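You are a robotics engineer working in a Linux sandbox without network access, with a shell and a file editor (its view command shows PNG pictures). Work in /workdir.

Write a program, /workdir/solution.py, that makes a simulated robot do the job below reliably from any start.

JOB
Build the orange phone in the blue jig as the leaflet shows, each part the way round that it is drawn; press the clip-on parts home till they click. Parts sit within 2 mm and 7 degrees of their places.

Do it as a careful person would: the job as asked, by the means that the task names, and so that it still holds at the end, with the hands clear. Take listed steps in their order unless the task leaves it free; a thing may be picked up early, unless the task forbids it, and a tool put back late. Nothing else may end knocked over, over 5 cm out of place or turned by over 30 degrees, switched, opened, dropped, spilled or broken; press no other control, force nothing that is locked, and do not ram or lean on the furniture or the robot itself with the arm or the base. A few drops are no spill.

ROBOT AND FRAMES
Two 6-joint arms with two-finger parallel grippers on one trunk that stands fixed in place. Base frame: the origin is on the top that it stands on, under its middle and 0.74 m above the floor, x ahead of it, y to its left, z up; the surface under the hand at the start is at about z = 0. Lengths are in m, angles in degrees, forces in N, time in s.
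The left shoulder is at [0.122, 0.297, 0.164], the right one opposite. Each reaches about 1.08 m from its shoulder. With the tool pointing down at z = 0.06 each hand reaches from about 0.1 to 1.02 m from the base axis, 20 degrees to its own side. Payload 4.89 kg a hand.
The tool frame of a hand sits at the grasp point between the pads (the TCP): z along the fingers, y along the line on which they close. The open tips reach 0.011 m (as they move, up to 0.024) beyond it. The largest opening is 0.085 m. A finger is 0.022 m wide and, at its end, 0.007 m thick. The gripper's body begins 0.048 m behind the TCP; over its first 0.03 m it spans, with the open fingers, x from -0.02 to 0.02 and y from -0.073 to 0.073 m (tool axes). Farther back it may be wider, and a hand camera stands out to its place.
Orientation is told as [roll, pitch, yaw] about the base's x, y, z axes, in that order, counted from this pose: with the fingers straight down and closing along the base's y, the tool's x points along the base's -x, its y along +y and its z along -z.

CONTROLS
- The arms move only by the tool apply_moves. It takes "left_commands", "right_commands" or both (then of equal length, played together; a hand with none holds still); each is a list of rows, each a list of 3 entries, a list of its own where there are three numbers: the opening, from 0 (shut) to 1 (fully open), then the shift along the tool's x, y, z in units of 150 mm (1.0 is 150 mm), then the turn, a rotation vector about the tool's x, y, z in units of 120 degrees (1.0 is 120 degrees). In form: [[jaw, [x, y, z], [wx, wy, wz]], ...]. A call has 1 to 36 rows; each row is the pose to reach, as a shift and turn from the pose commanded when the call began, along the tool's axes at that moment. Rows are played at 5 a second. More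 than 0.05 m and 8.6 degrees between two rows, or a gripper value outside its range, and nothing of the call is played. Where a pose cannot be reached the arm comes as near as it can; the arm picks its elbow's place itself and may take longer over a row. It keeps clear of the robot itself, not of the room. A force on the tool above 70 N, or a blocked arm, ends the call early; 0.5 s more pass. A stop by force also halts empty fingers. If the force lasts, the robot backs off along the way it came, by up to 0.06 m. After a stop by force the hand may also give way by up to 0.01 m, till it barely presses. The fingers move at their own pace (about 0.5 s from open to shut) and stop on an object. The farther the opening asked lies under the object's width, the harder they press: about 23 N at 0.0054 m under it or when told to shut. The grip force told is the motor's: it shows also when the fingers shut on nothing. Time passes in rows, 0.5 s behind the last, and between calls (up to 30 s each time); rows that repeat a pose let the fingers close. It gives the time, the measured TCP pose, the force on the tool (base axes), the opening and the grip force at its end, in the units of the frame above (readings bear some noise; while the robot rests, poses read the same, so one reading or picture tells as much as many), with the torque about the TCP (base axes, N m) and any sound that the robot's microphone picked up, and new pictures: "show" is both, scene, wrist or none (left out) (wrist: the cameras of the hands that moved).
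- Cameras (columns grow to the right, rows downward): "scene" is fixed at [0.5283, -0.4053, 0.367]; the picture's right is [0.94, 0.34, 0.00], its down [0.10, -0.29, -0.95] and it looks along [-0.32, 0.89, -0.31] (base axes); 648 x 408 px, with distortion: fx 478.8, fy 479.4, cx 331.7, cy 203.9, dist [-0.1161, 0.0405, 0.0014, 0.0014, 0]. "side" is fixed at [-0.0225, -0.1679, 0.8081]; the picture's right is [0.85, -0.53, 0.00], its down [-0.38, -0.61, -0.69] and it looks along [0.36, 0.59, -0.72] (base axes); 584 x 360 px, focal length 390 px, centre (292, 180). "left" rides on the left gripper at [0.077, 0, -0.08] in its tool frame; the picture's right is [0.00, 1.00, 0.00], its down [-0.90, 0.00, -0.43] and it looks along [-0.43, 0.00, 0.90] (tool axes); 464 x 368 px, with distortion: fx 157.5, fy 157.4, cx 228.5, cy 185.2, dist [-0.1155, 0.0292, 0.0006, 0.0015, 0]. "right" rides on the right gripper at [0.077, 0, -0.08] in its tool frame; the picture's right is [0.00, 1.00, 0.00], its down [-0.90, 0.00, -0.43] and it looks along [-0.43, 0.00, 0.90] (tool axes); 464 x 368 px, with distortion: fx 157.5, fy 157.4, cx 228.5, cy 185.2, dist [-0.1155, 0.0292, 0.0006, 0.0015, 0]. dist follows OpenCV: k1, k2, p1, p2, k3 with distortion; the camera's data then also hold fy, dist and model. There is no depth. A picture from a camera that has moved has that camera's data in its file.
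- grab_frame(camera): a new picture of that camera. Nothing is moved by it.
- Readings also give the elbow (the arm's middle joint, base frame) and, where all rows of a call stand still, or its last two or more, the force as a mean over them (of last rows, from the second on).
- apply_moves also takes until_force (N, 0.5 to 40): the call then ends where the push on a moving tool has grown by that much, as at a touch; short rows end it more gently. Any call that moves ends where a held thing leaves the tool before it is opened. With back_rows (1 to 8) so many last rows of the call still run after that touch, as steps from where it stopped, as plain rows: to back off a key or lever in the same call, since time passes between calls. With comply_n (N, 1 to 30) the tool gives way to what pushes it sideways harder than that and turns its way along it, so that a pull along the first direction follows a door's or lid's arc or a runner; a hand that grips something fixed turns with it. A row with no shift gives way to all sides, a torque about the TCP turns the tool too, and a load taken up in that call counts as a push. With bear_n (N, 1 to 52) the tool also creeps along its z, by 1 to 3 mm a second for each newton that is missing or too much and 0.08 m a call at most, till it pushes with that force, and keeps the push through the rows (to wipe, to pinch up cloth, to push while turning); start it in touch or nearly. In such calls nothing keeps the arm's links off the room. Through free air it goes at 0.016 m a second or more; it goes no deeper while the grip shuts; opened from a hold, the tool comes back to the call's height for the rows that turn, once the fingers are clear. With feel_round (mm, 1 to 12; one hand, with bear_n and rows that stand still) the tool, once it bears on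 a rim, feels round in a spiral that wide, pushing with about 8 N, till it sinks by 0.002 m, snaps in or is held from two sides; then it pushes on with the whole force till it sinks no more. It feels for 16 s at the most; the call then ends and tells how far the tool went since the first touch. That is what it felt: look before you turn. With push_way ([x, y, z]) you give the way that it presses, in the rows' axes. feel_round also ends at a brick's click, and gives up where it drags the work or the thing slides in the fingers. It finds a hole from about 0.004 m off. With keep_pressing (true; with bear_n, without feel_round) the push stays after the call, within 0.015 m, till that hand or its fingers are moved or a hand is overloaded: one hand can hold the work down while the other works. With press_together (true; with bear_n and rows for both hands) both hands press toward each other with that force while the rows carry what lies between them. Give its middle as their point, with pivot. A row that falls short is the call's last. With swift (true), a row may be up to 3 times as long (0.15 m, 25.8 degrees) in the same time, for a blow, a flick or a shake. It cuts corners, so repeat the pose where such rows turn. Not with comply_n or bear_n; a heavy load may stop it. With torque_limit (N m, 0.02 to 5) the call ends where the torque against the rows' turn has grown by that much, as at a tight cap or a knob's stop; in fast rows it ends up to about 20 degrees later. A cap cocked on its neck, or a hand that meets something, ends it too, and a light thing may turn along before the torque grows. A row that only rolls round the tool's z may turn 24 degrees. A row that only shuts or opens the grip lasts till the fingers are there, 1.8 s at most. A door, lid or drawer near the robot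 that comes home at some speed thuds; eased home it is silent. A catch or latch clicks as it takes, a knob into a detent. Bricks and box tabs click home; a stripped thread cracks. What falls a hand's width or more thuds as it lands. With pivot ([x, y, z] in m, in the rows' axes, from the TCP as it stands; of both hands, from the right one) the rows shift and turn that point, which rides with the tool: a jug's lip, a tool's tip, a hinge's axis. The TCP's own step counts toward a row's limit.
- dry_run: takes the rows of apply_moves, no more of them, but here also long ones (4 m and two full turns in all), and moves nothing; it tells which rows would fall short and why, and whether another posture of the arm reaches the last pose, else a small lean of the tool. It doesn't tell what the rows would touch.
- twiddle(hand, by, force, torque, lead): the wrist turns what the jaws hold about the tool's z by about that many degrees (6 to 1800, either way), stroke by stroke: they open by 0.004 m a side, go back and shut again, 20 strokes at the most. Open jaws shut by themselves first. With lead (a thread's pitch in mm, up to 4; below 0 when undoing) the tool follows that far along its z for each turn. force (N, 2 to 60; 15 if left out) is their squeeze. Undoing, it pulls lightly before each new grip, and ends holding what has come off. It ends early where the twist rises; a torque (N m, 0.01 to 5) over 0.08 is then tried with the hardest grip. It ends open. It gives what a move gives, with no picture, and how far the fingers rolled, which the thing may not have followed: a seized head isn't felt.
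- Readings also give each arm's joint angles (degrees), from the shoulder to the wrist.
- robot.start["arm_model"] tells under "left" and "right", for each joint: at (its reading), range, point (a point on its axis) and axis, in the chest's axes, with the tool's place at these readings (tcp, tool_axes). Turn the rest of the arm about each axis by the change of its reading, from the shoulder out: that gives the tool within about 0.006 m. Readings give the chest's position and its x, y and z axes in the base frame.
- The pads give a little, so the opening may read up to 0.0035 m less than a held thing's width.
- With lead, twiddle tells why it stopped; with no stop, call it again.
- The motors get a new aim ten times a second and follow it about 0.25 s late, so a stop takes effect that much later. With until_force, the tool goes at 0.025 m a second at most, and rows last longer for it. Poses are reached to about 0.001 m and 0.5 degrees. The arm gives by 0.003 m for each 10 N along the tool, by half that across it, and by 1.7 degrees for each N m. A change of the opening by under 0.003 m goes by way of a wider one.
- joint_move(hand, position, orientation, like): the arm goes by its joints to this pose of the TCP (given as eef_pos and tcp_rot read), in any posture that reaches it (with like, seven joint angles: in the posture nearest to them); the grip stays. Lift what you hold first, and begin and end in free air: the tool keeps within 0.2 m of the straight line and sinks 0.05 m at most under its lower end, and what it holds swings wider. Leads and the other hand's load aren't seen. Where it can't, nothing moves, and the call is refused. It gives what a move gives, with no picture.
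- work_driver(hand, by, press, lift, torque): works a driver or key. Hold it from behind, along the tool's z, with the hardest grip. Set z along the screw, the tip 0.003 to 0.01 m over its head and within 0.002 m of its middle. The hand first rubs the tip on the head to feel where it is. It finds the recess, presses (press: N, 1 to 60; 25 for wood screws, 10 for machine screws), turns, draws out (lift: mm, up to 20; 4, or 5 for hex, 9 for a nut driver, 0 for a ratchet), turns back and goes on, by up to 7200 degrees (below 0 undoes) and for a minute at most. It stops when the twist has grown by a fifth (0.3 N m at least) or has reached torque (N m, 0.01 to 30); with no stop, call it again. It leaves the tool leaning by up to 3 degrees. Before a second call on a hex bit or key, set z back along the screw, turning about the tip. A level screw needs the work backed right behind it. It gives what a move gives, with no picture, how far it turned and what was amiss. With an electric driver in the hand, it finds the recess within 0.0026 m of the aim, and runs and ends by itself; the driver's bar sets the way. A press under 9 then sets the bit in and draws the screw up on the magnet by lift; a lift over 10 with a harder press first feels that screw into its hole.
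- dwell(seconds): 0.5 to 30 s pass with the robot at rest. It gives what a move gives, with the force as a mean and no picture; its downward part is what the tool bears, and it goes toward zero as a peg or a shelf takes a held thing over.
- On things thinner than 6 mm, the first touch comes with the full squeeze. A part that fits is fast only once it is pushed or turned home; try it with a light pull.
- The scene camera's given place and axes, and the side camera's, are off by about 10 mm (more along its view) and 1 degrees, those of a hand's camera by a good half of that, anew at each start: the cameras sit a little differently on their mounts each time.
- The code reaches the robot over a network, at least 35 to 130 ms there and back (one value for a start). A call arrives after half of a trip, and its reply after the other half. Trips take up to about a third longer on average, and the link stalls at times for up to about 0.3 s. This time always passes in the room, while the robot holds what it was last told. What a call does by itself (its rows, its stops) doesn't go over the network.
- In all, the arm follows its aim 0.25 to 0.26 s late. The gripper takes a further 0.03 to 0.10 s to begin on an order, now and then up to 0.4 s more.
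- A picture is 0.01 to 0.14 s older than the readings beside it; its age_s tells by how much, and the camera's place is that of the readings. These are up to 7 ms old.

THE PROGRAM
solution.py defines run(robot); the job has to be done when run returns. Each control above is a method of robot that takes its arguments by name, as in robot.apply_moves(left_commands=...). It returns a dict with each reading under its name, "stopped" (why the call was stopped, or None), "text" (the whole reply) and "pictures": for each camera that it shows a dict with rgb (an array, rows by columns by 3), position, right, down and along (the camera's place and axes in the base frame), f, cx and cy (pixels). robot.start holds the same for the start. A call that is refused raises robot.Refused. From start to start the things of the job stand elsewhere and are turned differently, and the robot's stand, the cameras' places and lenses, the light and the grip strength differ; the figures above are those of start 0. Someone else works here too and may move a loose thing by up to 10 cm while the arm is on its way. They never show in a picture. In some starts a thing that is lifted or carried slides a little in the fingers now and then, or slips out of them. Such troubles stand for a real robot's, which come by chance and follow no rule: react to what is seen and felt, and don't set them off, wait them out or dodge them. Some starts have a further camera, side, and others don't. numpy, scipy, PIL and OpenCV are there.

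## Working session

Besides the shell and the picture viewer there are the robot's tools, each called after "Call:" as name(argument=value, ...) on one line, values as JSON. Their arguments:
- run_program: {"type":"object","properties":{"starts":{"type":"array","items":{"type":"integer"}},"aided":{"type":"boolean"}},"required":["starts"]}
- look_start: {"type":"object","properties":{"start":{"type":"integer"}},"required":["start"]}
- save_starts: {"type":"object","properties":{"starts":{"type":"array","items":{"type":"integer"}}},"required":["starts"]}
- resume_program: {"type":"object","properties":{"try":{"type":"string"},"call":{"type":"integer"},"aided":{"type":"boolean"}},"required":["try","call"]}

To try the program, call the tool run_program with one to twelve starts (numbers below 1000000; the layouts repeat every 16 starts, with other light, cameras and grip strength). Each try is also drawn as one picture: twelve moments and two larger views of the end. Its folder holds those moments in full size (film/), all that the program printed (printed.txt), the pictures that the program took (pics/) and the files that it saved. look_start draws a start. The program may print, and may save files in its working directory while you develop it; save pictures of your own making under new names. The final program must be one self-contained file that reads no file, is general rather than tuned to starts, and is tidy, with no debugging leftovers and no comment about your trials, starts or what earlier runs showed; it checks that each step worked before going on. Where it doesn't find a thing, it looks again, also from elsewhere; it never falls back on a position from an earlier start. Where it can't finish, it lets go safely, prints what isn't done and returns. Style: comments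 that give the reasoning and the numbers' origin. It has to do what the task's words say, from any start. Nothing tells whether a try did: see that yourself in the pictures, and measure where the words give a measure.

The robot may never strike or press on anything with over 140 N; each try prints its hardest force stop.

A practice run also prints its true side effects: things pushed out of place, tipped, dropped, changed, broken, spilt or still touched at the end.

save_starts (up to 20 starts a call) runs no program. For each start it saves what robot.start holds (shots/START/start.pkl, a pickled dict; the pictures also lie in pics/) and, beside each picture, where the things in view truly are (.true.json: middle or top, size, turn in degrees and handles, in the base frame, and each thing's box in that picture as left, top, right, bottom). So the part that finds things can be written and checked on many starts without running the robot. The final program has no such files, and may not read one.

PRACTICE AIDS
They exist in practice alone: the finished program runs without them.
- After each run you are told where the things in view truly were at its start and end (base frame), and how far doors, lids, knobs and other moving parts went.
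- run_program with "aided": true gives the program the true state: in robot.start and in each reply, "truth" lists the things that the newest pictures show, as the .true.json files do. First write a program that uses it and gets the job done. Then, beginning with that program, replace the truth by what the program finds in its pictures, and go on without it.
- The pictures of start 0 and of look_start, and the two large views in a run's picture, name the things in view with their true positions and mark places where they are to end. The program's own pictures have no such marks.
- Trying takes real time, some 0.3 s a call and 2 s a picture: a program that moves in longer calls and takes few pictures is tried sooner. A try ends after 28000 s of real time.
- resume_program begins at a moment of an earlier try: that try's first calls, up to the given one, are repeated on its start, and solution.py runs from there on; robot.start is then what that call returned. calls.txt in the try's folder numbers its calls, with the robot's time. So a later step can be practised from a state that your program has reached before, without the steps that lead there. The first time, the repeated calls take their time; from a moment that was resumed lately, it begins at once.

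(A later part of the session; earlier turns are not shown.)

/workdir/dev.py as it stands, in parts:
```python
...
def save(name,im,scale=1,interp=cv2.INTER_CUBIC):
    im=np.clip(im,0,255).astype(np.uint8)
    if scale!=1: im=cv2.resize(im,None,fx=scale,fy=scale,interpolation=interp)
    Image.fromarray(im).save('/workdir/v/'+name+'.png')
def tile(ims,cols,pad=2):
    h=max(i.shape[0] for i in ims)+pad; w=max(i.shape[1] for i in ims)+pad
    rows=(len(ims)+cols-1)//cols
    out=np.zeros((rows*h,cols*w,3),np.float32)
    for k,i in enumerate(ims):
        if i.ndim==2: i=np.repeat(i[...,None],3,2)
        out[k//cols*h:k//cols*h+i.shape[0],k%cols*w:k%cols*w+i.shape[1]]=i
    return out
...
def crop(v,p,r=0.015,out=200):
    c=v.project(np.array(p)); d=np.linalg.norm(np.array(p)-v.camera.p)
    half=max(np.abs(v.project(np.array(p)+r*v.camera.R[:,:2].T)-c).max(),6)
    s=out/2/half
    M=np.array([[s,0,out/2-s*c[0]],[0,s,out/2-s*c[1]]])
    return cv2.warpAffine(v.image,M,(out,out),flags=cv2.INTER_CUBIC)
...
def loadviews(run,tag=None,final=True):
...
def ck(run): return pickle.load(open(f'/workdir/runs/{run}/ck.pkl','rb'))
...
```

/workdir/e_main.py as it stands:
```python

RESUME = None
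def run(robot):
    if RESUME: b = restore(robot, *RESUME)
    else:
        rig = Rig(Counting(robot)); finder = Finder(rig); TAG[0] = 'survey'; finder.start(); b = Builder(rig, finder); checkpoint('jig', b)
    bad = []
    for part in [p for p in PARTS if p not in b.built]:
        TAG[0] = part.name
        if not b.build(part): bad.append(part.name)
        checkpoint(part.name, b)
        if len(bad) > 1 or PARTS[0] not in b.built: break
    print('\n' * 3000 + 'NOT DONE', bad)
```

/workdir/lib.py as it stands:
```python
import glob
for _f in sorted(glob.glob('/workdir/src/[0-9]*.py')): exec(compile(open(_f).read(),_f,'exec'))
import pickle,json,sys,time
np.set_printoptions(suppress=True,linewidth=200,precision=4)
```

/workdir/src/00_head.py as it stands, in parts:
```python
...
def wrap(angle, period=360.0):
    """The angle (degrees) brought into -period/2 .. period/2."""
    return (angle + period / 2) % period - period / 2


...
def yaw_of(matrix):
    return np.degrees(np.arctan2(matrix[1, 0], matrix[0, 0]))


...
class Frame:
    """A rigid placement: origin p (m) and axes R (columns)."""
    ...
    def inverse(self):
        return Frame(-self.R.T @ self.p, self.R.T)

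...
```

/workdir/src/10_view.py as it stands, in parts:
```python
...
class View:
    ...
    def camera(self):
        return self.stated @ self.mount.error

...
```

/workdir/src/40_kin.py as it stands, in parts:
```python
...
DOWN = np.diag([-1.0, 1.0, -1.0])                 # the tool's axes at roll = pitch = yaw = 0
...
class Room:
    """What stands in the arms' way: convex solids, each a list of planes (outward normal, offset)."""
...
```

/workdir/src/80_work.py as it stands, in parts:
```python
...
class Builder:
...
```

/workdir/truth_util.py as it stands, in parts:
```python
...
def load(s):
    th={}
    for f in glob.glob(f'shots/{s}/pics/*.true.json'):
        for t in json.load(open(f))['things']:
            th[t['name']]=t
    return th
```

```bash
cd /workdir
grep -v '^$' runs/023_start9/printed.txt | cut -c1-210
```

```text
  jig ends [ 1.1  -0.47]
  left touch -0.35 [-0.52  0.65  2.85]
  left mount [-4.37  4.03 -7.72] [ 0.18  0.17 -0.44] [330.64 -64.23  -0.35] -90.11 [0.67 0.7  0.61 0.71 0.62 0.7 ]
  right touch -0.33 [-0.96 -0.24  2.97]
  right mount [ 3.59 -8.88  2.57] [-0.29 -0.07 -0.32] [329.67 -65.13  -0.33] -89.88 [0.61 0.68 0.57 0.73 0.66 0.71]
== jig: call 83 t 166 cpu 31
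  hit 0.45 at [0.182 0.31 ] near True rivals []
  seen [179.8 311.   12.2] -87.2 tilt 0.0 agreed 0.79
  hover [-0.602 -0.323  0.   ] expl 0.81
  floor 0.54 reached -6.7 [0.3 0.2 1.2]
  grip c270 l0 short 0.0 right: w -0.1 f 7.4 [-0.15 -0.05  0.2 ]
  in hand [-0.294 -0.286  0.307] [ 0.9  0.5 -0.1] expl 0.80 w -0.1 f 7.2
  in hand [-0.033 -0.287  0.658] [ 1.   0.2 -0.1] expl 0.69 w -0.1 f 7.0
  down [ 0.16   0.194 -0.795] [-0.01  0.14  1.12] []
  placed [-0.001  0.002] -0.0 expl 0.56; phone [-0.357 -0.121] 0.06 expl 0.56 []
  placed [-0.  0.] -0.0 expl 0.60; phone [-0.319  0.262] 0.11 expl 0.60 []
  press 1N:0.27 5N:0.17 11N:0.07 19N:-0.13 29N:-0.53
== phone frame: call 136 t 283 cpu 36
  hit 0.83 at [ 0.274 -0.345] near True rivals [('copper shield', 0.57)]
  seen [ 274.2 -344.4   12.3] 90.2 tilt 0.0 agreed 0.85
  hover [ 0.018 -0.048  0.   ] expl 0.77
  floor -0.24 reached -9.6 [-0.4  0.5  1.9]
  grip c270 l0 short 0.0 left: w 0.9 f 16.5 [ 0.04  0.13 -0.04]
  in hand [-0.277  0.     0.   ] [ 0. -0. -0.] expl 0.66 w 0.9 f 16.4
  in hand [-0.244  0.     0.   ] [-0. -0.  0.] expl 0.55 w 0.1 f 16.6
  down [ 0.566  0.451 -0.04 ] [-0.09  0.21  1.02] []
  placed [0.29  0.042] 0.8 expl 0.71; phone [ 0.188 -0.046] -0.09 expl 0.72 []
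  press 1N:0.05 5N:-0.05 11N:-0.25 18N:-0.45 28N:-0.65
== headphone jack: call 187 t 349 cpu 39
  hit 0.66 at [ 0.336 -0.344] near True rivals []
  seen [ 336.2 -344.1   12.6] 88.9 tilt 0.0 agreed 0.91
  hover [0.141 0.274 0.   ] expl 0.71
  floor -0.59 reached -10.0 [-0.6  2.1  3.3]
  grip c0 l0 short 0.0 left: w 0.3 f 16.4 [-0.14  0.12 -0.01]
  in hand [ 0.    -0.011 -0.   ] [-0. -0.  0.] expl 0.15 w 0.3 f 16.6
  in hand [ 0.    -0.384 -0.   ] [ 0. -0. -0.] expl 0.04 w 0.3 f 8.7
  down [ 0.016 -0.131  1.079] [ 0.08 -0.78  1.26] []
  placed [-0.092  0.012] 0.3 expl 0.89; phone [ 0.39  -0.036] -0.06 expl 0.70 []
  press 1N:0.16 5N:-0.04 11N:-0.24 18N:-0.44 28N:-0.64
== earpiece: call 242 t 420 cpu 41
  hit 0.69 at [ 0.461 -0.343] near True rivals []
  seen [ 460.4 -343.2   12.6] -0.6 tilt 0.0 agreed 0.75
  hover [-0.214  0.235  0.   ] expl 0.64
  floor -0.51 reached -9.7 [-3.2 -0.3  5.6]
  grip c0 l0 short 0.0 left: w 0.4 f 8.3 [0.56 0.22 0.72]
  in hand [ 0.    -0.317  0.   ] [ 0. -0. -0.] expl 0.87 w 0.4 f 8.7
   >> 266 stopped in row 1 (left hand): the held thing left the tool; the commanded pose is now the measured one
  selfie camera: the left arm was stopped on its way: stopped in row 1 (left hand): the held thing left the tool; the commanded pose is now the measured one
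  hit 0.70 at [0.357 0.065] near False rivals [('main camera', 0.45)]
  hit 0.76 at [0.357 0.069] near True rivals [('main camera', 0.39)]
  seen [357.3  69.5  -0.8] -0.4 tilt 0.0 agreed 0.59
  hover [-0.209 -0.023  0.   ] expl 0.71
  floor -0.02 reached -2.2 [-2.2  0.4  4.2]
  grip c0 l0 short 0.0 left: w 0.1 f 8.6 [ 0.07 -0.18  0.41]
  in hand [ 0.    -0.009  0.   ] [-0. -0. -0.] expl 0.72 w 0.1 f 8.8
  in hand [-0.     1.065  0.   ] [ 0. -0. -0.] expl 0.18 w 0.1 f 8.8
  down [0.227 0.726 1.817] [ 0.18 -0.26  1.2 ] []
  placed [-0.16  -0.111] 0.5 expl 0.20; phone [ 0.643 -0.157] -0.10 expl 0.68 []
  press 1N:-0.19 5N:-0.39 11N:-0.59 19N:-0.69 29N:-0.89
== selfie camera: call 300 t 494 cpu 45
  hit 0.91 at [ 0.398 -0.282] near True rivals []
  seen [ 397.7 -281.7   11.3] 0.0 tilt 0.0 agreed 0.66
  hover [-0.361 -0.52   0.   ] expl 0.42
  floor 0.87 reached -7.6 [ 0.5 -0.9  0.8]
  grip c0 l0 short 0.2 left: w 0.1 f 12.1 [ 0.03 -0.02  0.17]
  in hand [-0.    -0.819  0.   ] [-0.  0. -0.] expl 0.68 w 0.1 f 12.3
  in hand [-0.    -1.027  0.   ] [ 0.  0. -0.] expl 0.50 w 0.1 f 12.2
  down [-0.4    0.373  0.49 ] [-0.18  0.19  0.92] []
  placed [ 0.198 -0.015] 0.0 expl 0.83; phone [0.677 0.085] -0.07 expl 0.64 []
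  press 1N:-0.39 6N:-0.59 11N:-0.69 19N:-0.89 28N:-0.99
== vibration motor: call 352 t 555 cpu 47
  hit 0.50 at [ 0.274 -0.221] near True rivals [('main camera', 0.74)]
  hit 0.72 at [ 0.274 -0.221] near False rivals [('main camera', 0.73)]
  hit 0.56 at [ 0.274 -0.284] near False rivals []
  hit 0.80 at [ 0.274 -0.283] near True rivals []
  seen [ 273.9 -283.1   12.7] 4.2 tilt 0.0 agreed 0.94
  hover [-0.264  0.439  0.   ] expl 0.84
  floor -0.59 reached -10.2 [0.3 0.6 2.9]
  grip c0 l0 short 0.0 left: w 0.2 f 8.9 [-0.42  0.06  0.28]
  in hand [ 0.    -0.211  0.   ] [ 0.  0. -0.] expl 0.86 w 0.2 f 9.6
  in hand [ 0.    -0.208  0.   ] [-0. -0.  0.] expl 0.76 w 0.2 f 8.8
  down [0.323 0.133 1.046] [ 0.05 -0.59  0.87] []
  placed [0.371 0.116] -1.9 expl 0.38; phone [0.629 0.124] -0.11 expl 0.64 []
  press 1N:-0.09 6N:-0.29 11N:-0.39 19N:-0.59 28N:-0.89
== loudspeaker: call 400 t 615 cpu 51
  hit 0.68 at [0.185 0.184] near True rivals []
  seen [184.7 184.3  12.5] -86.2 tilt 0.0 agreed 0.86
  hover [ 0.052 -0.075  0.   ] expl 0.82
  floor 0.01 reached -6.8 [ 0.9 -0.3  1. ]
  grip c270 l0 short 0.0 right: w 0.1 f 7.0 [-0.12 -0.02  0.13]
  in hand [ 0.538 -0.287  0.534] [ 0.9 -0.1 -0. ] expl 0.79 w 0.1 f 6.8
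   >> 417 stopped in row 5 (right hand): the held thing left the tool; the commanded pose is now the measured one
  main board: the right arm was stopped on its way: stopped in row 5 (right hand): the held thing left the tool; the commanded pose is now the measured one
  hit 0.65 at [0.221 0.13 ] near True rivals []
  seen [219.7 131.6   5.3] -89.2 tilt 0.0 agreed 0.84
  hover [-0.027 -0.366  0.   ] expl 0.86
  floor 0.15 reached 0.5 [-1.7 -0.6  3.7]
  grip c270 l0 short 0.0 right: w -0.6 f 4.9 [-0.1  -2.37 11.18]
   >> 434 stopped in row 3 (right hand): the held thing left the tool; the commanded pose is now the measured one
  main board: it did not come up: stopped in row 3 (right hand): the held thing left the tool; the commanded pose is now the measured one
  hit 0.64 at [0.221 0.133] near True rivals []
  seen [220.5 131.4   5.5] -89.2 tilt 0.0 agreed 0.80
  hover [0.194 0.378 0.   ] expl 0.80
  floor -0.28 reached 0.0 [-0.4 -2.   7.2]
  main board: the right hand does not come to rest at [0.221 0.131 0.024]
  hit 0.53 at [0.219 0.133] near True rivals []
  seen [220.7 131.7   5.3] -89.2 tilt 0.0 agreed 0.82
  hover [0.013 0.169 0.   ] expl 0.85
  floor -0.46 reached 0.4 [-0.1 -0.5  4.5]
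  main board: the right hand does not come to rest at [0.221 0.132 0.026]
== main board: call 462 t 702 cpu 58
  hit 0.60 at [0.282 0.144] near True rivals []
  seen [281.9 143.5  12.3] -91.7 tilt 0.0 agreed 0.77
  hover [-0.186  0.09   0.   ] expl 0.68
  floor 0.16 reached -5.6 [ 1.7 -1.7  4.9]
  grip c180 l-12 short 0.0 right: w 0.2 f 9.2 [-0.07  0.04  0.11]
  in hand [ 0.     0.027 -0.   ] [ 0. -0.  0.] expl 0.69 w 0.2 f 9.5
   >> 488 stopped in row 7 (right hand): the held thing left the tool; the commanded pose is now the measured one
  port board: the right arm was stopped on its way: stopped in row 7 (right hand): the held thing left the tool; the commanded pose is now the measured one
  the port board is not to be found
== port board: call 584 t 922 cpu 104
NOT DONE ['main board', 'port board']
```

```bash
cd /workdir; cat >> dev.py <<'E'
def replies(run):
    fh=open(f'/workdir/runs/{run}/replies.pkl','rb'); E=[]
    while True:
        try: E.append(pickle.load(fh))
        except EOFError: return E
def trace(run,lo,hi,name=None):
    for n,tag,kw,r in replies(run):
        if lo<=n<=hi:
            side='left' if 'left_commands' in kw else 'right'; rows=kw.get(side+'_commands',[])
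            T=Frame(r[side+'_eef_pos'],Rotation.from_euler('xyz',r[side+'_tcp_rot'],degrees=True).as_matrix()@DOWN)
            tr=r.get('truth') or []; tr=tr.get('things',tr) if isinstance(tr,dict) else tr
            t=[t for t in tr if t['name'].endswith(name or tag)]
            rel=f"rel {(T.inverse()(t[0]['centre'])*1e3).round(1)} yaw {wrap(t[0]['yaw']-T.yaw):.0f} tilt {t[0].get('tilt')}" if t else ''
            print(n,side[0],len(rows),{k:v for k,v in kw.items() if 'commands' not in k and k!='push_way'},f"t{r['time_s']:.1f}",(T.p*1e3).round(1),f"w{r[side+'_gripper_width']*1e3:.1f} f{r[side+'_gripper_force']}",np.array(r[side+'_force']),rel,(r['stopped'] or '')[:16])
E
python3 - <<'E'
from dev import *
for lo,hi in ((260,267),(412,418),(483,489)): trace('023_start9',lo,hi); print()
E
grep -v '^$' runs/023_start1/printed.txt | grep -E "==|>>|grip|: |press|hit" | cut -c1-170
```

```text
260 l 1 {} t442.4 [ 460.  -343.5   39.1] w16.1 f0.0 [-0.8 -0.4  0.2] rel [-0.1  0.6 23.1] yaw -90 tilt 0 
261 l 1 {} t443.3 [ 459.9 -344.5   39.2] w10.0 f8.3 [ 2.  -0.3  1. ] rel [-1.  -0.4 23.2] yaw -90 tilt 2 
262 l 3 {} t444.5 [ 459.2 -343.7   63.9] w10.0 f8.9 [ 0.2  0.7 -0.3] rel [-0.3  0.4 23.9] yaw -90 tilt 2 
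263 l 1 {'show': 'wrist'} t445.3 [ 459.3 -343.8   63.8] w10.0 f8.7 [ 0.3 -0.4  0.1] rel [-0.4  0.3 23.8] yaw -90 tilt 2 
264 l 2 {} t446.4 [ 460.  -344.    81.4] w10.0 f8.8 [0.7 0.  0.1] rel [-1.1  0.1 23.4] yaw -90 tilt 2 
265 l 11 {} t449.3 [348.   -6.1  78. ] w6.0 f0.1 [-0.7  0.4  0.2] rel [  2.  -16.2  56. ] yaw -94 tilt 2 
266 l 1 {} t450.1 [347.9  -6.   78.2] w6.0 f0.0 [ 0.4 -0.7  0.6] rel [  7.8 -75.   75.2] yaw 179 tilt 0 stopped in row 1
267 l 4 {} t451.7 [270.9 -11.4  67.3] w6.0 f0.0 [0.2 0.2 0.7] rel [ 84.7 -80.8  64.3] yaw 179 tilt 0 

412 r 1 {} t637.6 [185.6 184.3  32. ] w59.0 f0.1 [-0.6 -0.3  0.1] rel [ 0.2  0.6 17. ] yaw 0 tilt 0 
413 r 1 {} t638.6 [185.6 184.3  31.9] w52.9 f7.0 [ 0.6 -0.2  0.8] rel [ 0.3  0.6 16.9] yaw 0 tilt 1 
414 r 3 {} t639.8 [185.  184.8  55.8] w52.9 f7.2 [-1.1 -0.3  0.1] rel [-0.2  0.  16.8] yaw 0 tilt 1 
415 r 1 {'show': 'wrist'} t640.6 [184.9 184.7  55.6] w52.9 f6.8 [ 0.1  0.2 -0.1] rel [-0.3 -0.1 16.6] yaw 0 tilt 1 
416 r 2 {} t641.6 [184.9 184.2  79.6] w52.9 f6.9 [-0.6 -0.8  0.6] rel [ 0.2 -0.1 16.6] yaw 0 tilt 1 
417 r 9 {} t643.2 [234.5 110.3  82.1] w49.6 f0.1 [-0.7  0.1  0.9] rel [-21.4  13.4  74.4] yaw -2 tilt 0 stopped in row 5
418 r 4 {} t644.8 [234.6 193.8  88.3] w49.6 f0.0 [-0.2  0.1  0.5] rel [61.  16.9 80.5] yaw -1 tilt 0 

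483 r 1 {} t724.7 [286.2 142.9  37.5] w25.9 f0.1 [0.6 0.2 0.3] rel [ 8.8 -0.  21.1] yaw 90 tilt 0 
484 r 1 {} t725.7 [285.5 143.2  37.3] w20.0 f9.2 [ 0.8  0.3 -0.6] rel [ 9.  -0.3 20.9] yaw 90 tilt 0 
485 r 3 {} t726.9 [284.9 143.1  63.5] w20.0 f9.6 [-0.5  1.1 -0.2] rel [ 9.5 -0.2 21. ] yaw 90 tilt 0 
486 r 1 {'show': 'wrist'} t727.7 [285.  143.2  63.4] w20.0 f9.5 [-0.2 -0.6  0.2] rel [ 9.5 -0.3 20.9] yaw 90 tilt 0 
487 r 2 {} t728.8 [286.2 143.   81.3] w20.0 f8.9 [-0.1  0.3 -0.4] rel [ 8.7 -0.1 20.9] yaw 90 tilt 0 
488 r 9 {} t730.6 [314.4 -14.1  77.4] w19.2 f0.2 [0.8 0.7 0.7] rel [-26.2  58.9  79. ] yaw 83 tilt 25 stopped in row 7
489 r 4 {} t732.1 [397.7 -17.8  78.5] w16.9 f0.0 [ 0.9 -0.8 -0.4] rel [41.4 62.3 72.5] yaw 83 tilt 25 

== jig: call 80 t 149 cpu 32
  hit 0.35 at [0.267 0.404] near True rivals []
  grip c90 l0 short 0.0 right: w 0.1 f 8.3 [0.31 0.11 0.27]
  press 1N:-0.09 6N:-0.19 11N:-0.29 19N:-0.49 29N:-0.59
== phone frame: call 123 t 242 cpu 36
  hit 0.66 at [ 0.256 -0.255] near True rivals [('copper shield', 0.35)]
  grip c90 l0 short 0.0 right: w 0.3 f 11.7 [-0.05  0.06 -0.03]
  press 1N:0.25 6N:0.15 11N:-0.15 19N:-0.55 29N:-0.75
== headphone jack: call 157 t 292 cpu 39
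  hit 0.62 at [ 0.314 -0.236] near True rivals []
  grip c0 l0 short 0.0 right: w 0.3 f 19.6 [ 0.02 -0.19  0.08]
  press 1N:0.20 5N:0.10 11N:-0.10 19N:-0.30 28N:-0.70
== earpiece: call 198 t 357 cpu 41
  hit 0.74 at [ 0.432 -0.197] near True rivals []
  grip c180 l0 short 0.0 right: w 0.3 f 14.0 [0.02 0.01 0.1 ]
  press 1N:0.15 6N:0.05 11N:-0.25 18N:-0.45 29N:-0.65
== selfie camera: call 235 t 412 cpu 43
  hit 0.96 at [ 0.354 -0.158] near True rivals []
  grip c180 l0 short 0.2 right: w 0.1 f 13.8 [ 0.2  -0.19  0.11]
  press 1N:-0.15 5N:-0.35 11N:-0.55 18N:-0.65 28N:-0.85
== vibration motor: call 274 t 463 cpu 46
  hit 0.54 at [ 0.217 -0.139] near True rivals [('main camera', 0.74)]
  hit 0.74 at [ 0.217 -0.138] near False rivals [('main camera', 0.71)]
  hit 0.46 at [ 0.218 -0.137] near True rivals [('main camera', 0.83), ('square shield', 0.34)]
  hit 0.66 at [ 0.217 -0.137] near False rivals [('main camera', 0.78), ('square shield', 0.34)]
  hit 0.54 at [ 0.237 -0.197] near False rivals []
  hit 0.70 at [ 0.238 -0.195] near True rivals []
  grip c270 l0 short 0.0 left: w 0.6 f 13.5 [-0.04 -0.05 -0.1 ]
  press 1N:0.38 6N:0.18 11N:0.08 19N:-0.12 29N:-0.22
== loudspeaker: call 314 t 523 cpu 50
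  hit 0.56 at [0.271 0.279] near True rivals []
  grip c270 l0 short 0.0 left: w 0.4 f 11.2 [-0.07  0.19  0.06]
  press 1N:0.86 6N:0.76 11N:0.66 19N:0.56 29N:0.36
== main board: call 353 t 575 cpu 53
  hit 0.66 at [0.366 0.235] near True rivals []
  grip c0 l12 short 0.0 left: w 0.1 f 11.8 [ 0.09  0.29 -0.15]
  press 1N:0.29 5N:0.09 11N:-0.11 19N:-0.21 29N:-0.41
== port board: call 403 t 642 cpu 55
== wide camera: call 492 t 813 cpu 91
  hit 0.73 at [ 0.219 -0.137] near True rivals []
  grip c270 l0 short 0.3 left: w 0.5 f 12.5 [ 0.08 -0.03  0.09]
   >> 532 heard: snap
  press 1N:0.81['snap']
== main camera: call 533 t 865 cpu 93
  hit 0.76 at [ 0.277 -0.118] near True rivals []
  square shield: it is no longer where it was seen
  hit 0.62 at [ 0.277 -0.117] near True rivals []
  square shield: it is no longer where it was seen
  hit 0.68 at [ 0.277 -0.117] near True rivals []
  square shield: it is no longer where it was seen
  hit 0.61 at [ 0.277 -0.117] near True rivals []
  grip c270 l0 short 0.6 left: w 0.3 f 14.0 [ 0.1   0.11 -0.05]
   >> 591 heard: snap
  press 0N:0.55['snap']
== square shield: call 592 t 940 cpu 98
  hit 0.81 at [0.249 0.171] near True rivals []
  grip c0 l0 short 0.7 left: w -0.1 f 12.2 [ 0.06  0.09 -0.07]
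   >> 623 heard: snap
  press 1N:0.59['snap']
== card reader: call 624 t 989 cpu 101
  hit 0.44 at [0.448 0.284] near True rivals [('link strip', 0.67)]
  hit 0.43 at [0.472 0.24 ] near False rivals [('link strip', 0.72)]
  hit 0.43 at [0.449 0.284] near False rivals [('link strip', 0.71)]
  hit 0.35 at [0.443 0.57 ] near True rivals [('large bracket', 0.77), ('small bracket', 0.61)]
  hit 0.45 at [0.442 0.57 ] near False rivals [('large bracket', 0.77), ('small bracket', 0.62)]
  hit 0.31 at [0.443 0.569] near True rivals [('large bracket', 0.77), ('small bracket', 0.6)]
  hit 0.43 at [0.442 0.57 ] near False rivals [('large bracket', 0.77), ('small bracket', 0.62)]
  hit 0.45 at [0.448 0.284] near True rivals [('link strip', 0.68)]
  hit 0.46 at [0.448 0.284] near False rivals [('link strip', 0.69)]
  hit 0.43 at [0.473 0.24 ] near False rivals [('link strip', 0.69)]
  hit 0.43 at [0.473 0.24 ] near True rivals [('link strip', 0.7)]
  hit 0.43 at [0.472 0.24 ] near False rivals [('link strip', 0.73)]
  hit 0.41 at [0.448 0.284] near False rivals [('link strip', 0.74)]
  hit 0.42 at [0.448 0.284] near True rivals [('link strip', 0.68)]
  hit 0.44 at [0.448 0.284] near False rivals [('link strip', 0.68)]
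  hit 0.41 at [0.472 0.24 ] near False rivals [('link strip', 0.72)]
  hit 0.35 at [0.442 0.57 ] near True rivals [('large bracket', 0.78), ('small bracket', 0.61)]
  hit 0.44 at [0.443 0.57 ] near False rivals [('large bracket', 0.77), ('small bracket', 0.6)]
  hit 0.42 at [0.473 0.24 ] near True rivals [('link strip', 0.7)]
  hit 0.42 at [0.473 0.24 ] near False rivals [('link strip', 0.7)]
  hit 0.42 at [0.448 0.284] near False rivals [('link strip', 0.71)]
== copper shield: call 726 t 1176 cpu 133
```

```bash
cd /workdir; grep -E "hover|square" runs/023_start1/printed.txt | tail -12 | cut -c1-120; cat > v/t1.py <<'E'
import sys; sys.path.insert(0,'/workdir')
from dev import *
c=ck('023_start1')['jig']; print(c['walls'][:3], yaw_of(c['walls'][3])); print({k:[(p[:2].round(3)) for p,_ in l[:2]] for k,l in c['leads'].items() if k in ('wide camera','copper shield')})
room=Room(); room.solids=c['room']
for n,(N,o) in room.solids.items(): print(n,(np.array([0.394,-0.079,0.012])@N.T-o).round(3))
V=[v for v in loadviews('023_start1','square shield') if 'pick' in v.by]
S=loadviews('023_start1',['survey'])
save('a',tile([crop(v,[0.276,-0.118,0.016],0.025,250) for v in V]+[cv2.resize(min(S,key=lambda v:np.linalg.norm(v.camera.p[:2]-[0.4,-0.1])).image,(315,250))],5))
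E
python3 v/t1.py
```

```text
  hover [-0.188  0.212  0.   ] expl 0.83
  hover [0.127 0.225 0.   ] expl 0.79
  hover [-0.079 -0.098  0.   ] expl 0.82
  hover [-1.619  0.087  0.   ] expl -0.03
  square shield: it is no longer where it was seen
  hover [-1.3   -0.165  0.   ] expl 0.02
  square shield: it is no longer where it was seen
  hover [-1.354 -0.416  0.   ] expl 0.09
  square shield: it is no longer where it was seen
  hover [-1.518  0.083  0.   ] expl 0.14
== square shield: call 592 t 940 cpu 98
  hover [0.066 0.462 0.   ] expl 0.81
(np.float64(0.6880000000000001), np.float64(0.742), array([0.526, 0.088, 0.   ])) 0.5
{'wide camera': [array([ 0.395, -0.082])], 'copper shield': [array([ 0.414, -0.137]), array([ 0.254, -0.256])]}
side wall [0.761]
back wall [0.342]
leaflet [ 0.116 -0.254 -0.382 -0.05 ]
next leaflet [ 0.089 -0.254  0.483]
```

View /workdir/v/a.png

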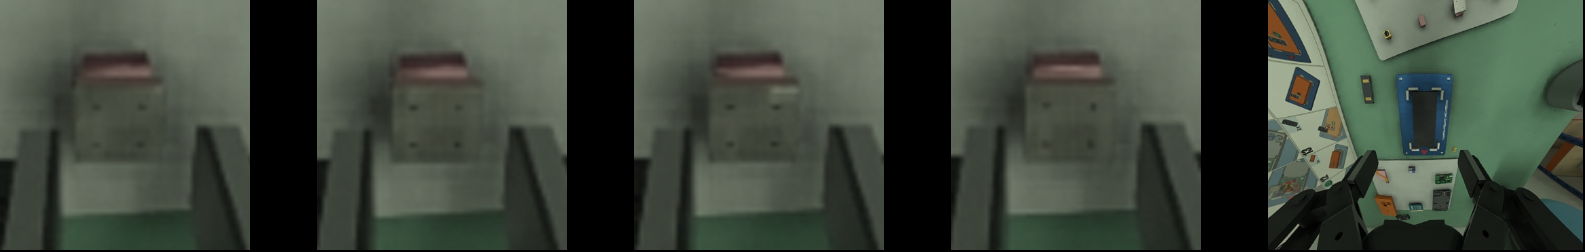

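```bash
cd /workdir; wc -l src/*.py *.py
```

```text
    70 src/00_head.py
   111 src/10_view.py
    55 src/20_room.py
   199 src/30_fit.py
   134 src/35_parts.py
    80 src/38_search.py
   212 src/40_kin.py
   220 src/50_rig.py
    87 src/60_grips.py
   191 src/70_find.py
   210 src/80_work.py
    30 ba0.py
    22 base.py
   101 dev.py
    45 devwrap.py
    13 e_main.py
    25 e_mech.py
     6 e_survey.py
    84 exp.py
    18 fake.py
    26 geo.py
     7 leaf.py
    24 leaf2.py
     4 lib.py
    82 models0.py
    23 ortho0.py
    45 shapefit.py
  1627 solution.py
     7 truth_util.py
  3758 total
```

```bash
cd /workdir; cat src/00_head.py src/10_view.py src/20_room.py
```

```text
from itertools import islice

import cv2
import numpy as np
from scipy.fft import irfft2, rfft2
from scipy.spatial.transform import Rotation

MM = 0.001


class Trouble(Exception):
    """A step did not work out; the message says what was seen or felt."""


def wrap(angle, period=360.0):
    """The angle (degrees) brought into -period/2 .. period/2."""
    return (angle + period / 2) % period - period / 2


def turn_z(angle):
    c, s = np.cos(np.radians(angle)), np.sin(np.radians(angle))
    return np.array([[c, -s, 0], [s, c, 0], [0, 0, 1.0]])


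def turn_by(vector):
    """Rotation matrix of a rotation vector in degrees."""
    return cv2.Rodrigues(np.radians(np.asarray(vector, float)))[0]


def turn_of(matrix):
    """Rotation vector in degrees of a rotation matrix."""
    return Rotation.from_matrix(matrix).as_rotvec(degrees=True)


def yaw_of(matrix):
    return np.degrees(np.arctan2(matrix[1, 0], matrix[0, 0]))


def unit(vector):
    return vector / np.linalg.norm(vector, axis=-1, keepdims=True)


class Frame:
    """A rigid placement: origin p (m) and axes R (columns)."""

    def __init__(self, p=(0, 0, 0), R=None):
        self.p = np.array(p, float)
        self.R = np.eye(3) if R is None else np.array(R, float)

    def __matmul__(self, other):
        return Frame(self.p + self.R @ other.p, self.R @ other.R)

    def __call__(self, points):
        return np.asarray(points, float) @ self.R.T + self.p

    def inverse(self):
        return Frame(-self.R.T @ self.p, self.R.T)

    def shifted(self, by):
        return Frame(self.p + by, self.R)

    @property
    def yaw(self):
        return yaw_of(self.R)

    @property
    def tilt(self):
        return np.degrees(np.arccos(min(1.0, abs(self.R[2, 2]))))


# ----------------------------------------------------------------------------------------------
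# Pictures
# ----------------------------------------------------------------------------------------------
BENCH = np.array([85, 120, 92], np.float32)       # all pictures are scaled so that the bench has this colour


def tint(image):
    """Colour without brightness: log of red and of blue over green."""
    logs = np.log(image + 4.0)
    return logs[..., ::2] - logs[..., 1:2]


def balanced(image):
    """The picture without its colour cast and exposure, judged by the green bench that shows in each."""
    pixels = cv2.resize(image, None, fx=0.25, fy=0.25, interpolation=cv2.INTER_AREA).reshape(-1, 3)
    tints = tint(pixels)
    green = (tints[:, 0] < -0.15) & (tints[:, 1] < -0.03) & (pixels[:, 1] > 30)
    return image * BENCH / np.median(pixels[green], 0) if green.sum() > 100 else image


class Mount:
    """Where a camera truly sits, relative to the place that its pictures state."""

    def __init__(self):
        self.error = Frame()
        self.known = False


class View:
    """One picture with its camera. Pictures of a hand's camera also know the tool and its opening."""

    def __init__(self, picture, mount, side=None, opening=0.085):
        self.image = balanced(np.asarray(picture["rgb"], np.float32))
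        self.focal = np.array([picture["f"], picture.get("fy", picture["f"])])
        self.centre = np.array([picture["cx"], picture["cy"]])
        self.distortion = np.array(picture.get("dist", np.zeros(5)), float)
        u, _, vt = np.linalg.svd(np.array([picture["right"], picture["down"], picture["along"]]).T)
        self.stated = Frame(picture["position"], u @ vt)
        self.mount, self.side, self.opening = mount, side, opening
        self.tool = self.stated @ STATED_CAMERA.inverse() if side else None
        self._free = None

    @property
    def camera(self):
        return self.stated @ self.mount.error

    def project(self, points, camera=None):
        """Pixels of points in the base frame; far off the picture for points outside the lens's field."""
        camera = camera or self.camera
        local = (points - camera.p) @ camera.R
        x, y = np.moveaxis(local[..., :2] / np.maximum(local[..., 2:], 1e-4), -1, 0)
        k1, k2, p1, p2, k3 = self.distortion
        r2 = np.minimum(x * x + y * y, 7.0)
        gain = 1 + r2 * (k1 + r2 * (k2 + r2 * k3))
        bent = np.stack([x * gain + 2 * p1 * x * y + p2 * (r2 + 2 * np.minimum(x * x, 7.0)),
                         y * gain + 2 * p2 * x * y + p1 * (r2 + 2 * np.minimum(y * y, 7.0))], -1)
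        return np.clip(bent * self.focal + self.centre, -2000, 2000)

    @property
    def free(self):
        """1 where the picture shows the scene, 0 where the own gripper may hide it."""
        if self._free is None:
            self._free = np.ones(self.image.shape[:2], np.uint8)
            for corners in gripper_boxes(self.opening) if self.side else []:
                outline = cv2.convexHull(self.project(self.tool(corners)).astype(np.float32))
                cv2.fillConvexPoly(self._free, (16 * outline).round().astype(np.int32), 0, shift=4)
            if not self.mount.known:        # the camera may sit 0.01 m off, which is 12 pixels at the fingers
                self._free = cv2.erode(self._free, np.ones((27, 27), np.uint8))
        return self._free

    def plan(self, frame, size, step):
        """The picture as seen square-on to a frame's xy plane, and where it is valid.

        The result is centred on the frame; rows run along its x, columns along its y.
        """
        x, y = np.meshgrid(*[(np.arange(n) - (n - 1) / 2) * step for n in size], indexing="ij")
        pixels = self.project(frame(np.stack([x, y, 0 * x], -1))).astype(np.float32)
        image = cv2.remap(self.image, pixels, None, cv2.INTER_LINEAR, borderMode=cv2.BORDER_REPLICATE)
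        return image, cv2.remap(self.free, pixels, None, cv2.INTER_NEAREST) > 0

    def grain(self, point):
        """The size in m of a pixel on a level surface at this point; large where it is not shown."""
        pixels = self.project(np.asarray(point) + [[0, 0, 0], [MM, 0, 0], [0, MM, 0]])
        column, row = pixels[0].round().astype(int)
        height, width = self.free.shape
        if not (3 <= row < height - 3 and 3 <= column < width - 3 and self.free[row, column]):
            return 1.0
        return MM / np.linalg.svd(pixels[1:] - pixels[0])[1][1]


# The hand camera as the task states it: its place on the tool, and its right, down and along.
STATED_CAMERA = Frame([0.077, 0, -0.08], np.array([[0, 1, 0], [-0.9025, 0, -0.4307], [-0.4307, 0, 0.9025]]).T)


def fingertip(opening):
    """How far the tips reach beyond the TCP: the linkage swings them on an arc (measured by touch)."""
    return np.interp(opening, [0, 0.01, 0.017, 0.026, 0.034, 0.043, 0.051, 0.061, 0.069, 0.085],
                     [0.0238, 0.0243, 0.0241, 0.0237, 0.0231, 0.0221, 0.0208, 0.0186, 0.0163, 0.011])


def gripper_boxes(opening):
    """Corners (tool axes) of convex pieces that cover the fingers, their linkage and the body."""
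    tip, pad = fingertip(opening), opening / 2
    pieces = [[(0.0115, pad, pad + 0.009, tip), (0.0115, pad, pad + 0.011, tip - 0.038)],
              [(0.009, pad + 0.004, pad + 0.016, tip - 0.004), (0.009, pad + 0.004, pad + 0.022, tip - 0.038)],
              [(0.015, pad + 0.001, pad + 0.03, tip - 0.034), (0.02, 0.004, 0.075, -0.06)]]
    boxes = [np.array([[sx * x, sy * y, z] for x, y0, y1, z in piece for y in (y0, y1) for sx in (1, -1)])
             for piece in pieces for sy in (1, -1)]
    return boxes + [np.array([[x, y, z] for x in (-0.02, 0.02) for y in (-0.04, 0.04) for z in (-0.048, -0.08)])]


# ----------------------------------------------------------------------------------------------
# The room: walls and the leaflet, from where the green bench top ends
# ----------------------------------------------------------------------------------------------
def bench_maps(views, frame, size, step):
    """Per cell of the bench plane: in how many views it is green, and in how many it shows at all."""
    green, seen = np.zeros(size, np.float32), np.zeros(size, np.float32)
    for view in views:
        image, valid = view.plan(frame, size, step)
        tints = tint(cv2.GaussianBlur(image, (0, 0), 0.7))
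        likely = valid & (tints[..., 0] < -0.15) & (tints[..., 1] < -0.03)
        if likely.sum() > 200:
            bench = np.median(tints[likely], 0)
            green += valid & (np.linalg.norm(tints - bench, axis=-1) < 0.42 * np.linalg.norm(bench))
            seen += valid
    return green, seen


def survey_room(room, views, doubt):
    """Puts the side wall, the back wall and the leaflet into the room, each grown by doubt (m)."""
    step, size, middle = 0.004, (240, 560), np.array([0.42, 0.15, 0.0])
    green, seen = bench_maps(views, Frame(middle), size, step)
    x, y = [middle[i] + (np.arange(size[i]) - (size[i] - 1) / 2) * step for i in (0, 1)]
    bench = cv2.morphologyEx((green > 0).astype(np.uint8), cv2.MORPH_OPEN, np.ones((3, 3), np.uint8))
    # A wall stands where the rows or columns with bench in them end. The walls are square to the robot.
    side_wall = y[bench.sum(0) > 10].max()
    back_wall = x[bench.sum(1) > 10].max()
    room.put("side wall", Frame([0, side_wall - doubt, 0]), [((0, -1, 0), (0, 0, 0))])
    room.put("back wall", Frame([back_wall - doubt, 0, 0]), [((-1, 0, 0), (0, 0, 0))])

    # The leaflet is an A3 sheet leaning back at 60 degrees on a foot 0.19 m deep. No view shows green
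    # within that footprint, and some show green right round it.
    width, depth = 0.42, 0.19
    evidence = np.where(green > 0, 1.0, np.where(seen > 0, -1.0, 0.0)).astype(np.float32)
    u, v = np.meshgrid(np.arange(-12, 48) * step, np.arange(-66, 67) * step, indexing="ij")
    best = (-np.inf,)
    for yaw in np.arange(-10, 10.1, 0.5):
        a, b, _ = np.moveaxis(np.stack([u, v, 0 * u], -1) @ turn_z(yaw), -1, 0)
        outside = np.maximum(-a, abs(b) - width / 2)
        weights = np.where(outside < -0.016, -0.2, np.where(outside < 0.016, np.clip(outside / step, -1, 1), 0))
        scores = cv2.matchTemplate(evidence, (weights * (a < depth - 0.03)).astype(np.float32), cv2.TM_CCORR)
        scores[x[12:][:len(scores)] > back_wall - depth + 0.03] = -np.inf
        scores[x[12:][:len(scores)] < back_wall - depth - 0.12] = -np.inf
        scores[:, y[66:][:scores.shape[1]] > side_wall - width / 2] = -np.inf
        scores[:, y[66:][:scores.shape[1]] < side_wall - 1.0] = -np.inf
        row, column = np.unravel_index(scores.argmax(), scores.shape)
        if scores[row, column] > best[0]:
            best = (scores[row, column], Frame([x[row + 12], y[column + 66], 0], turn_z(yaw)))
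    leaflet = best[1]
    slope = [((-0.866, 0, 0.5), (-doubt, 0, 0)), ((0, 0, 1), (0, 0, 0.26 + doubt))]
    room.put("leaflet", leaflet, slope + [((0, s, 0), (0, s * (width / 2 + doubt), 0)) for s in (1, -1)])
    # Another job's leaflet stands farther right, over 0.5 m on.
    room.put("next leaflet", Frame(leaflet.p - [0.03, 0.65, 0]), slope + [((0, 1, 0), (0, 0, 0))])
    return side_wall, back_wall, leaflet
```

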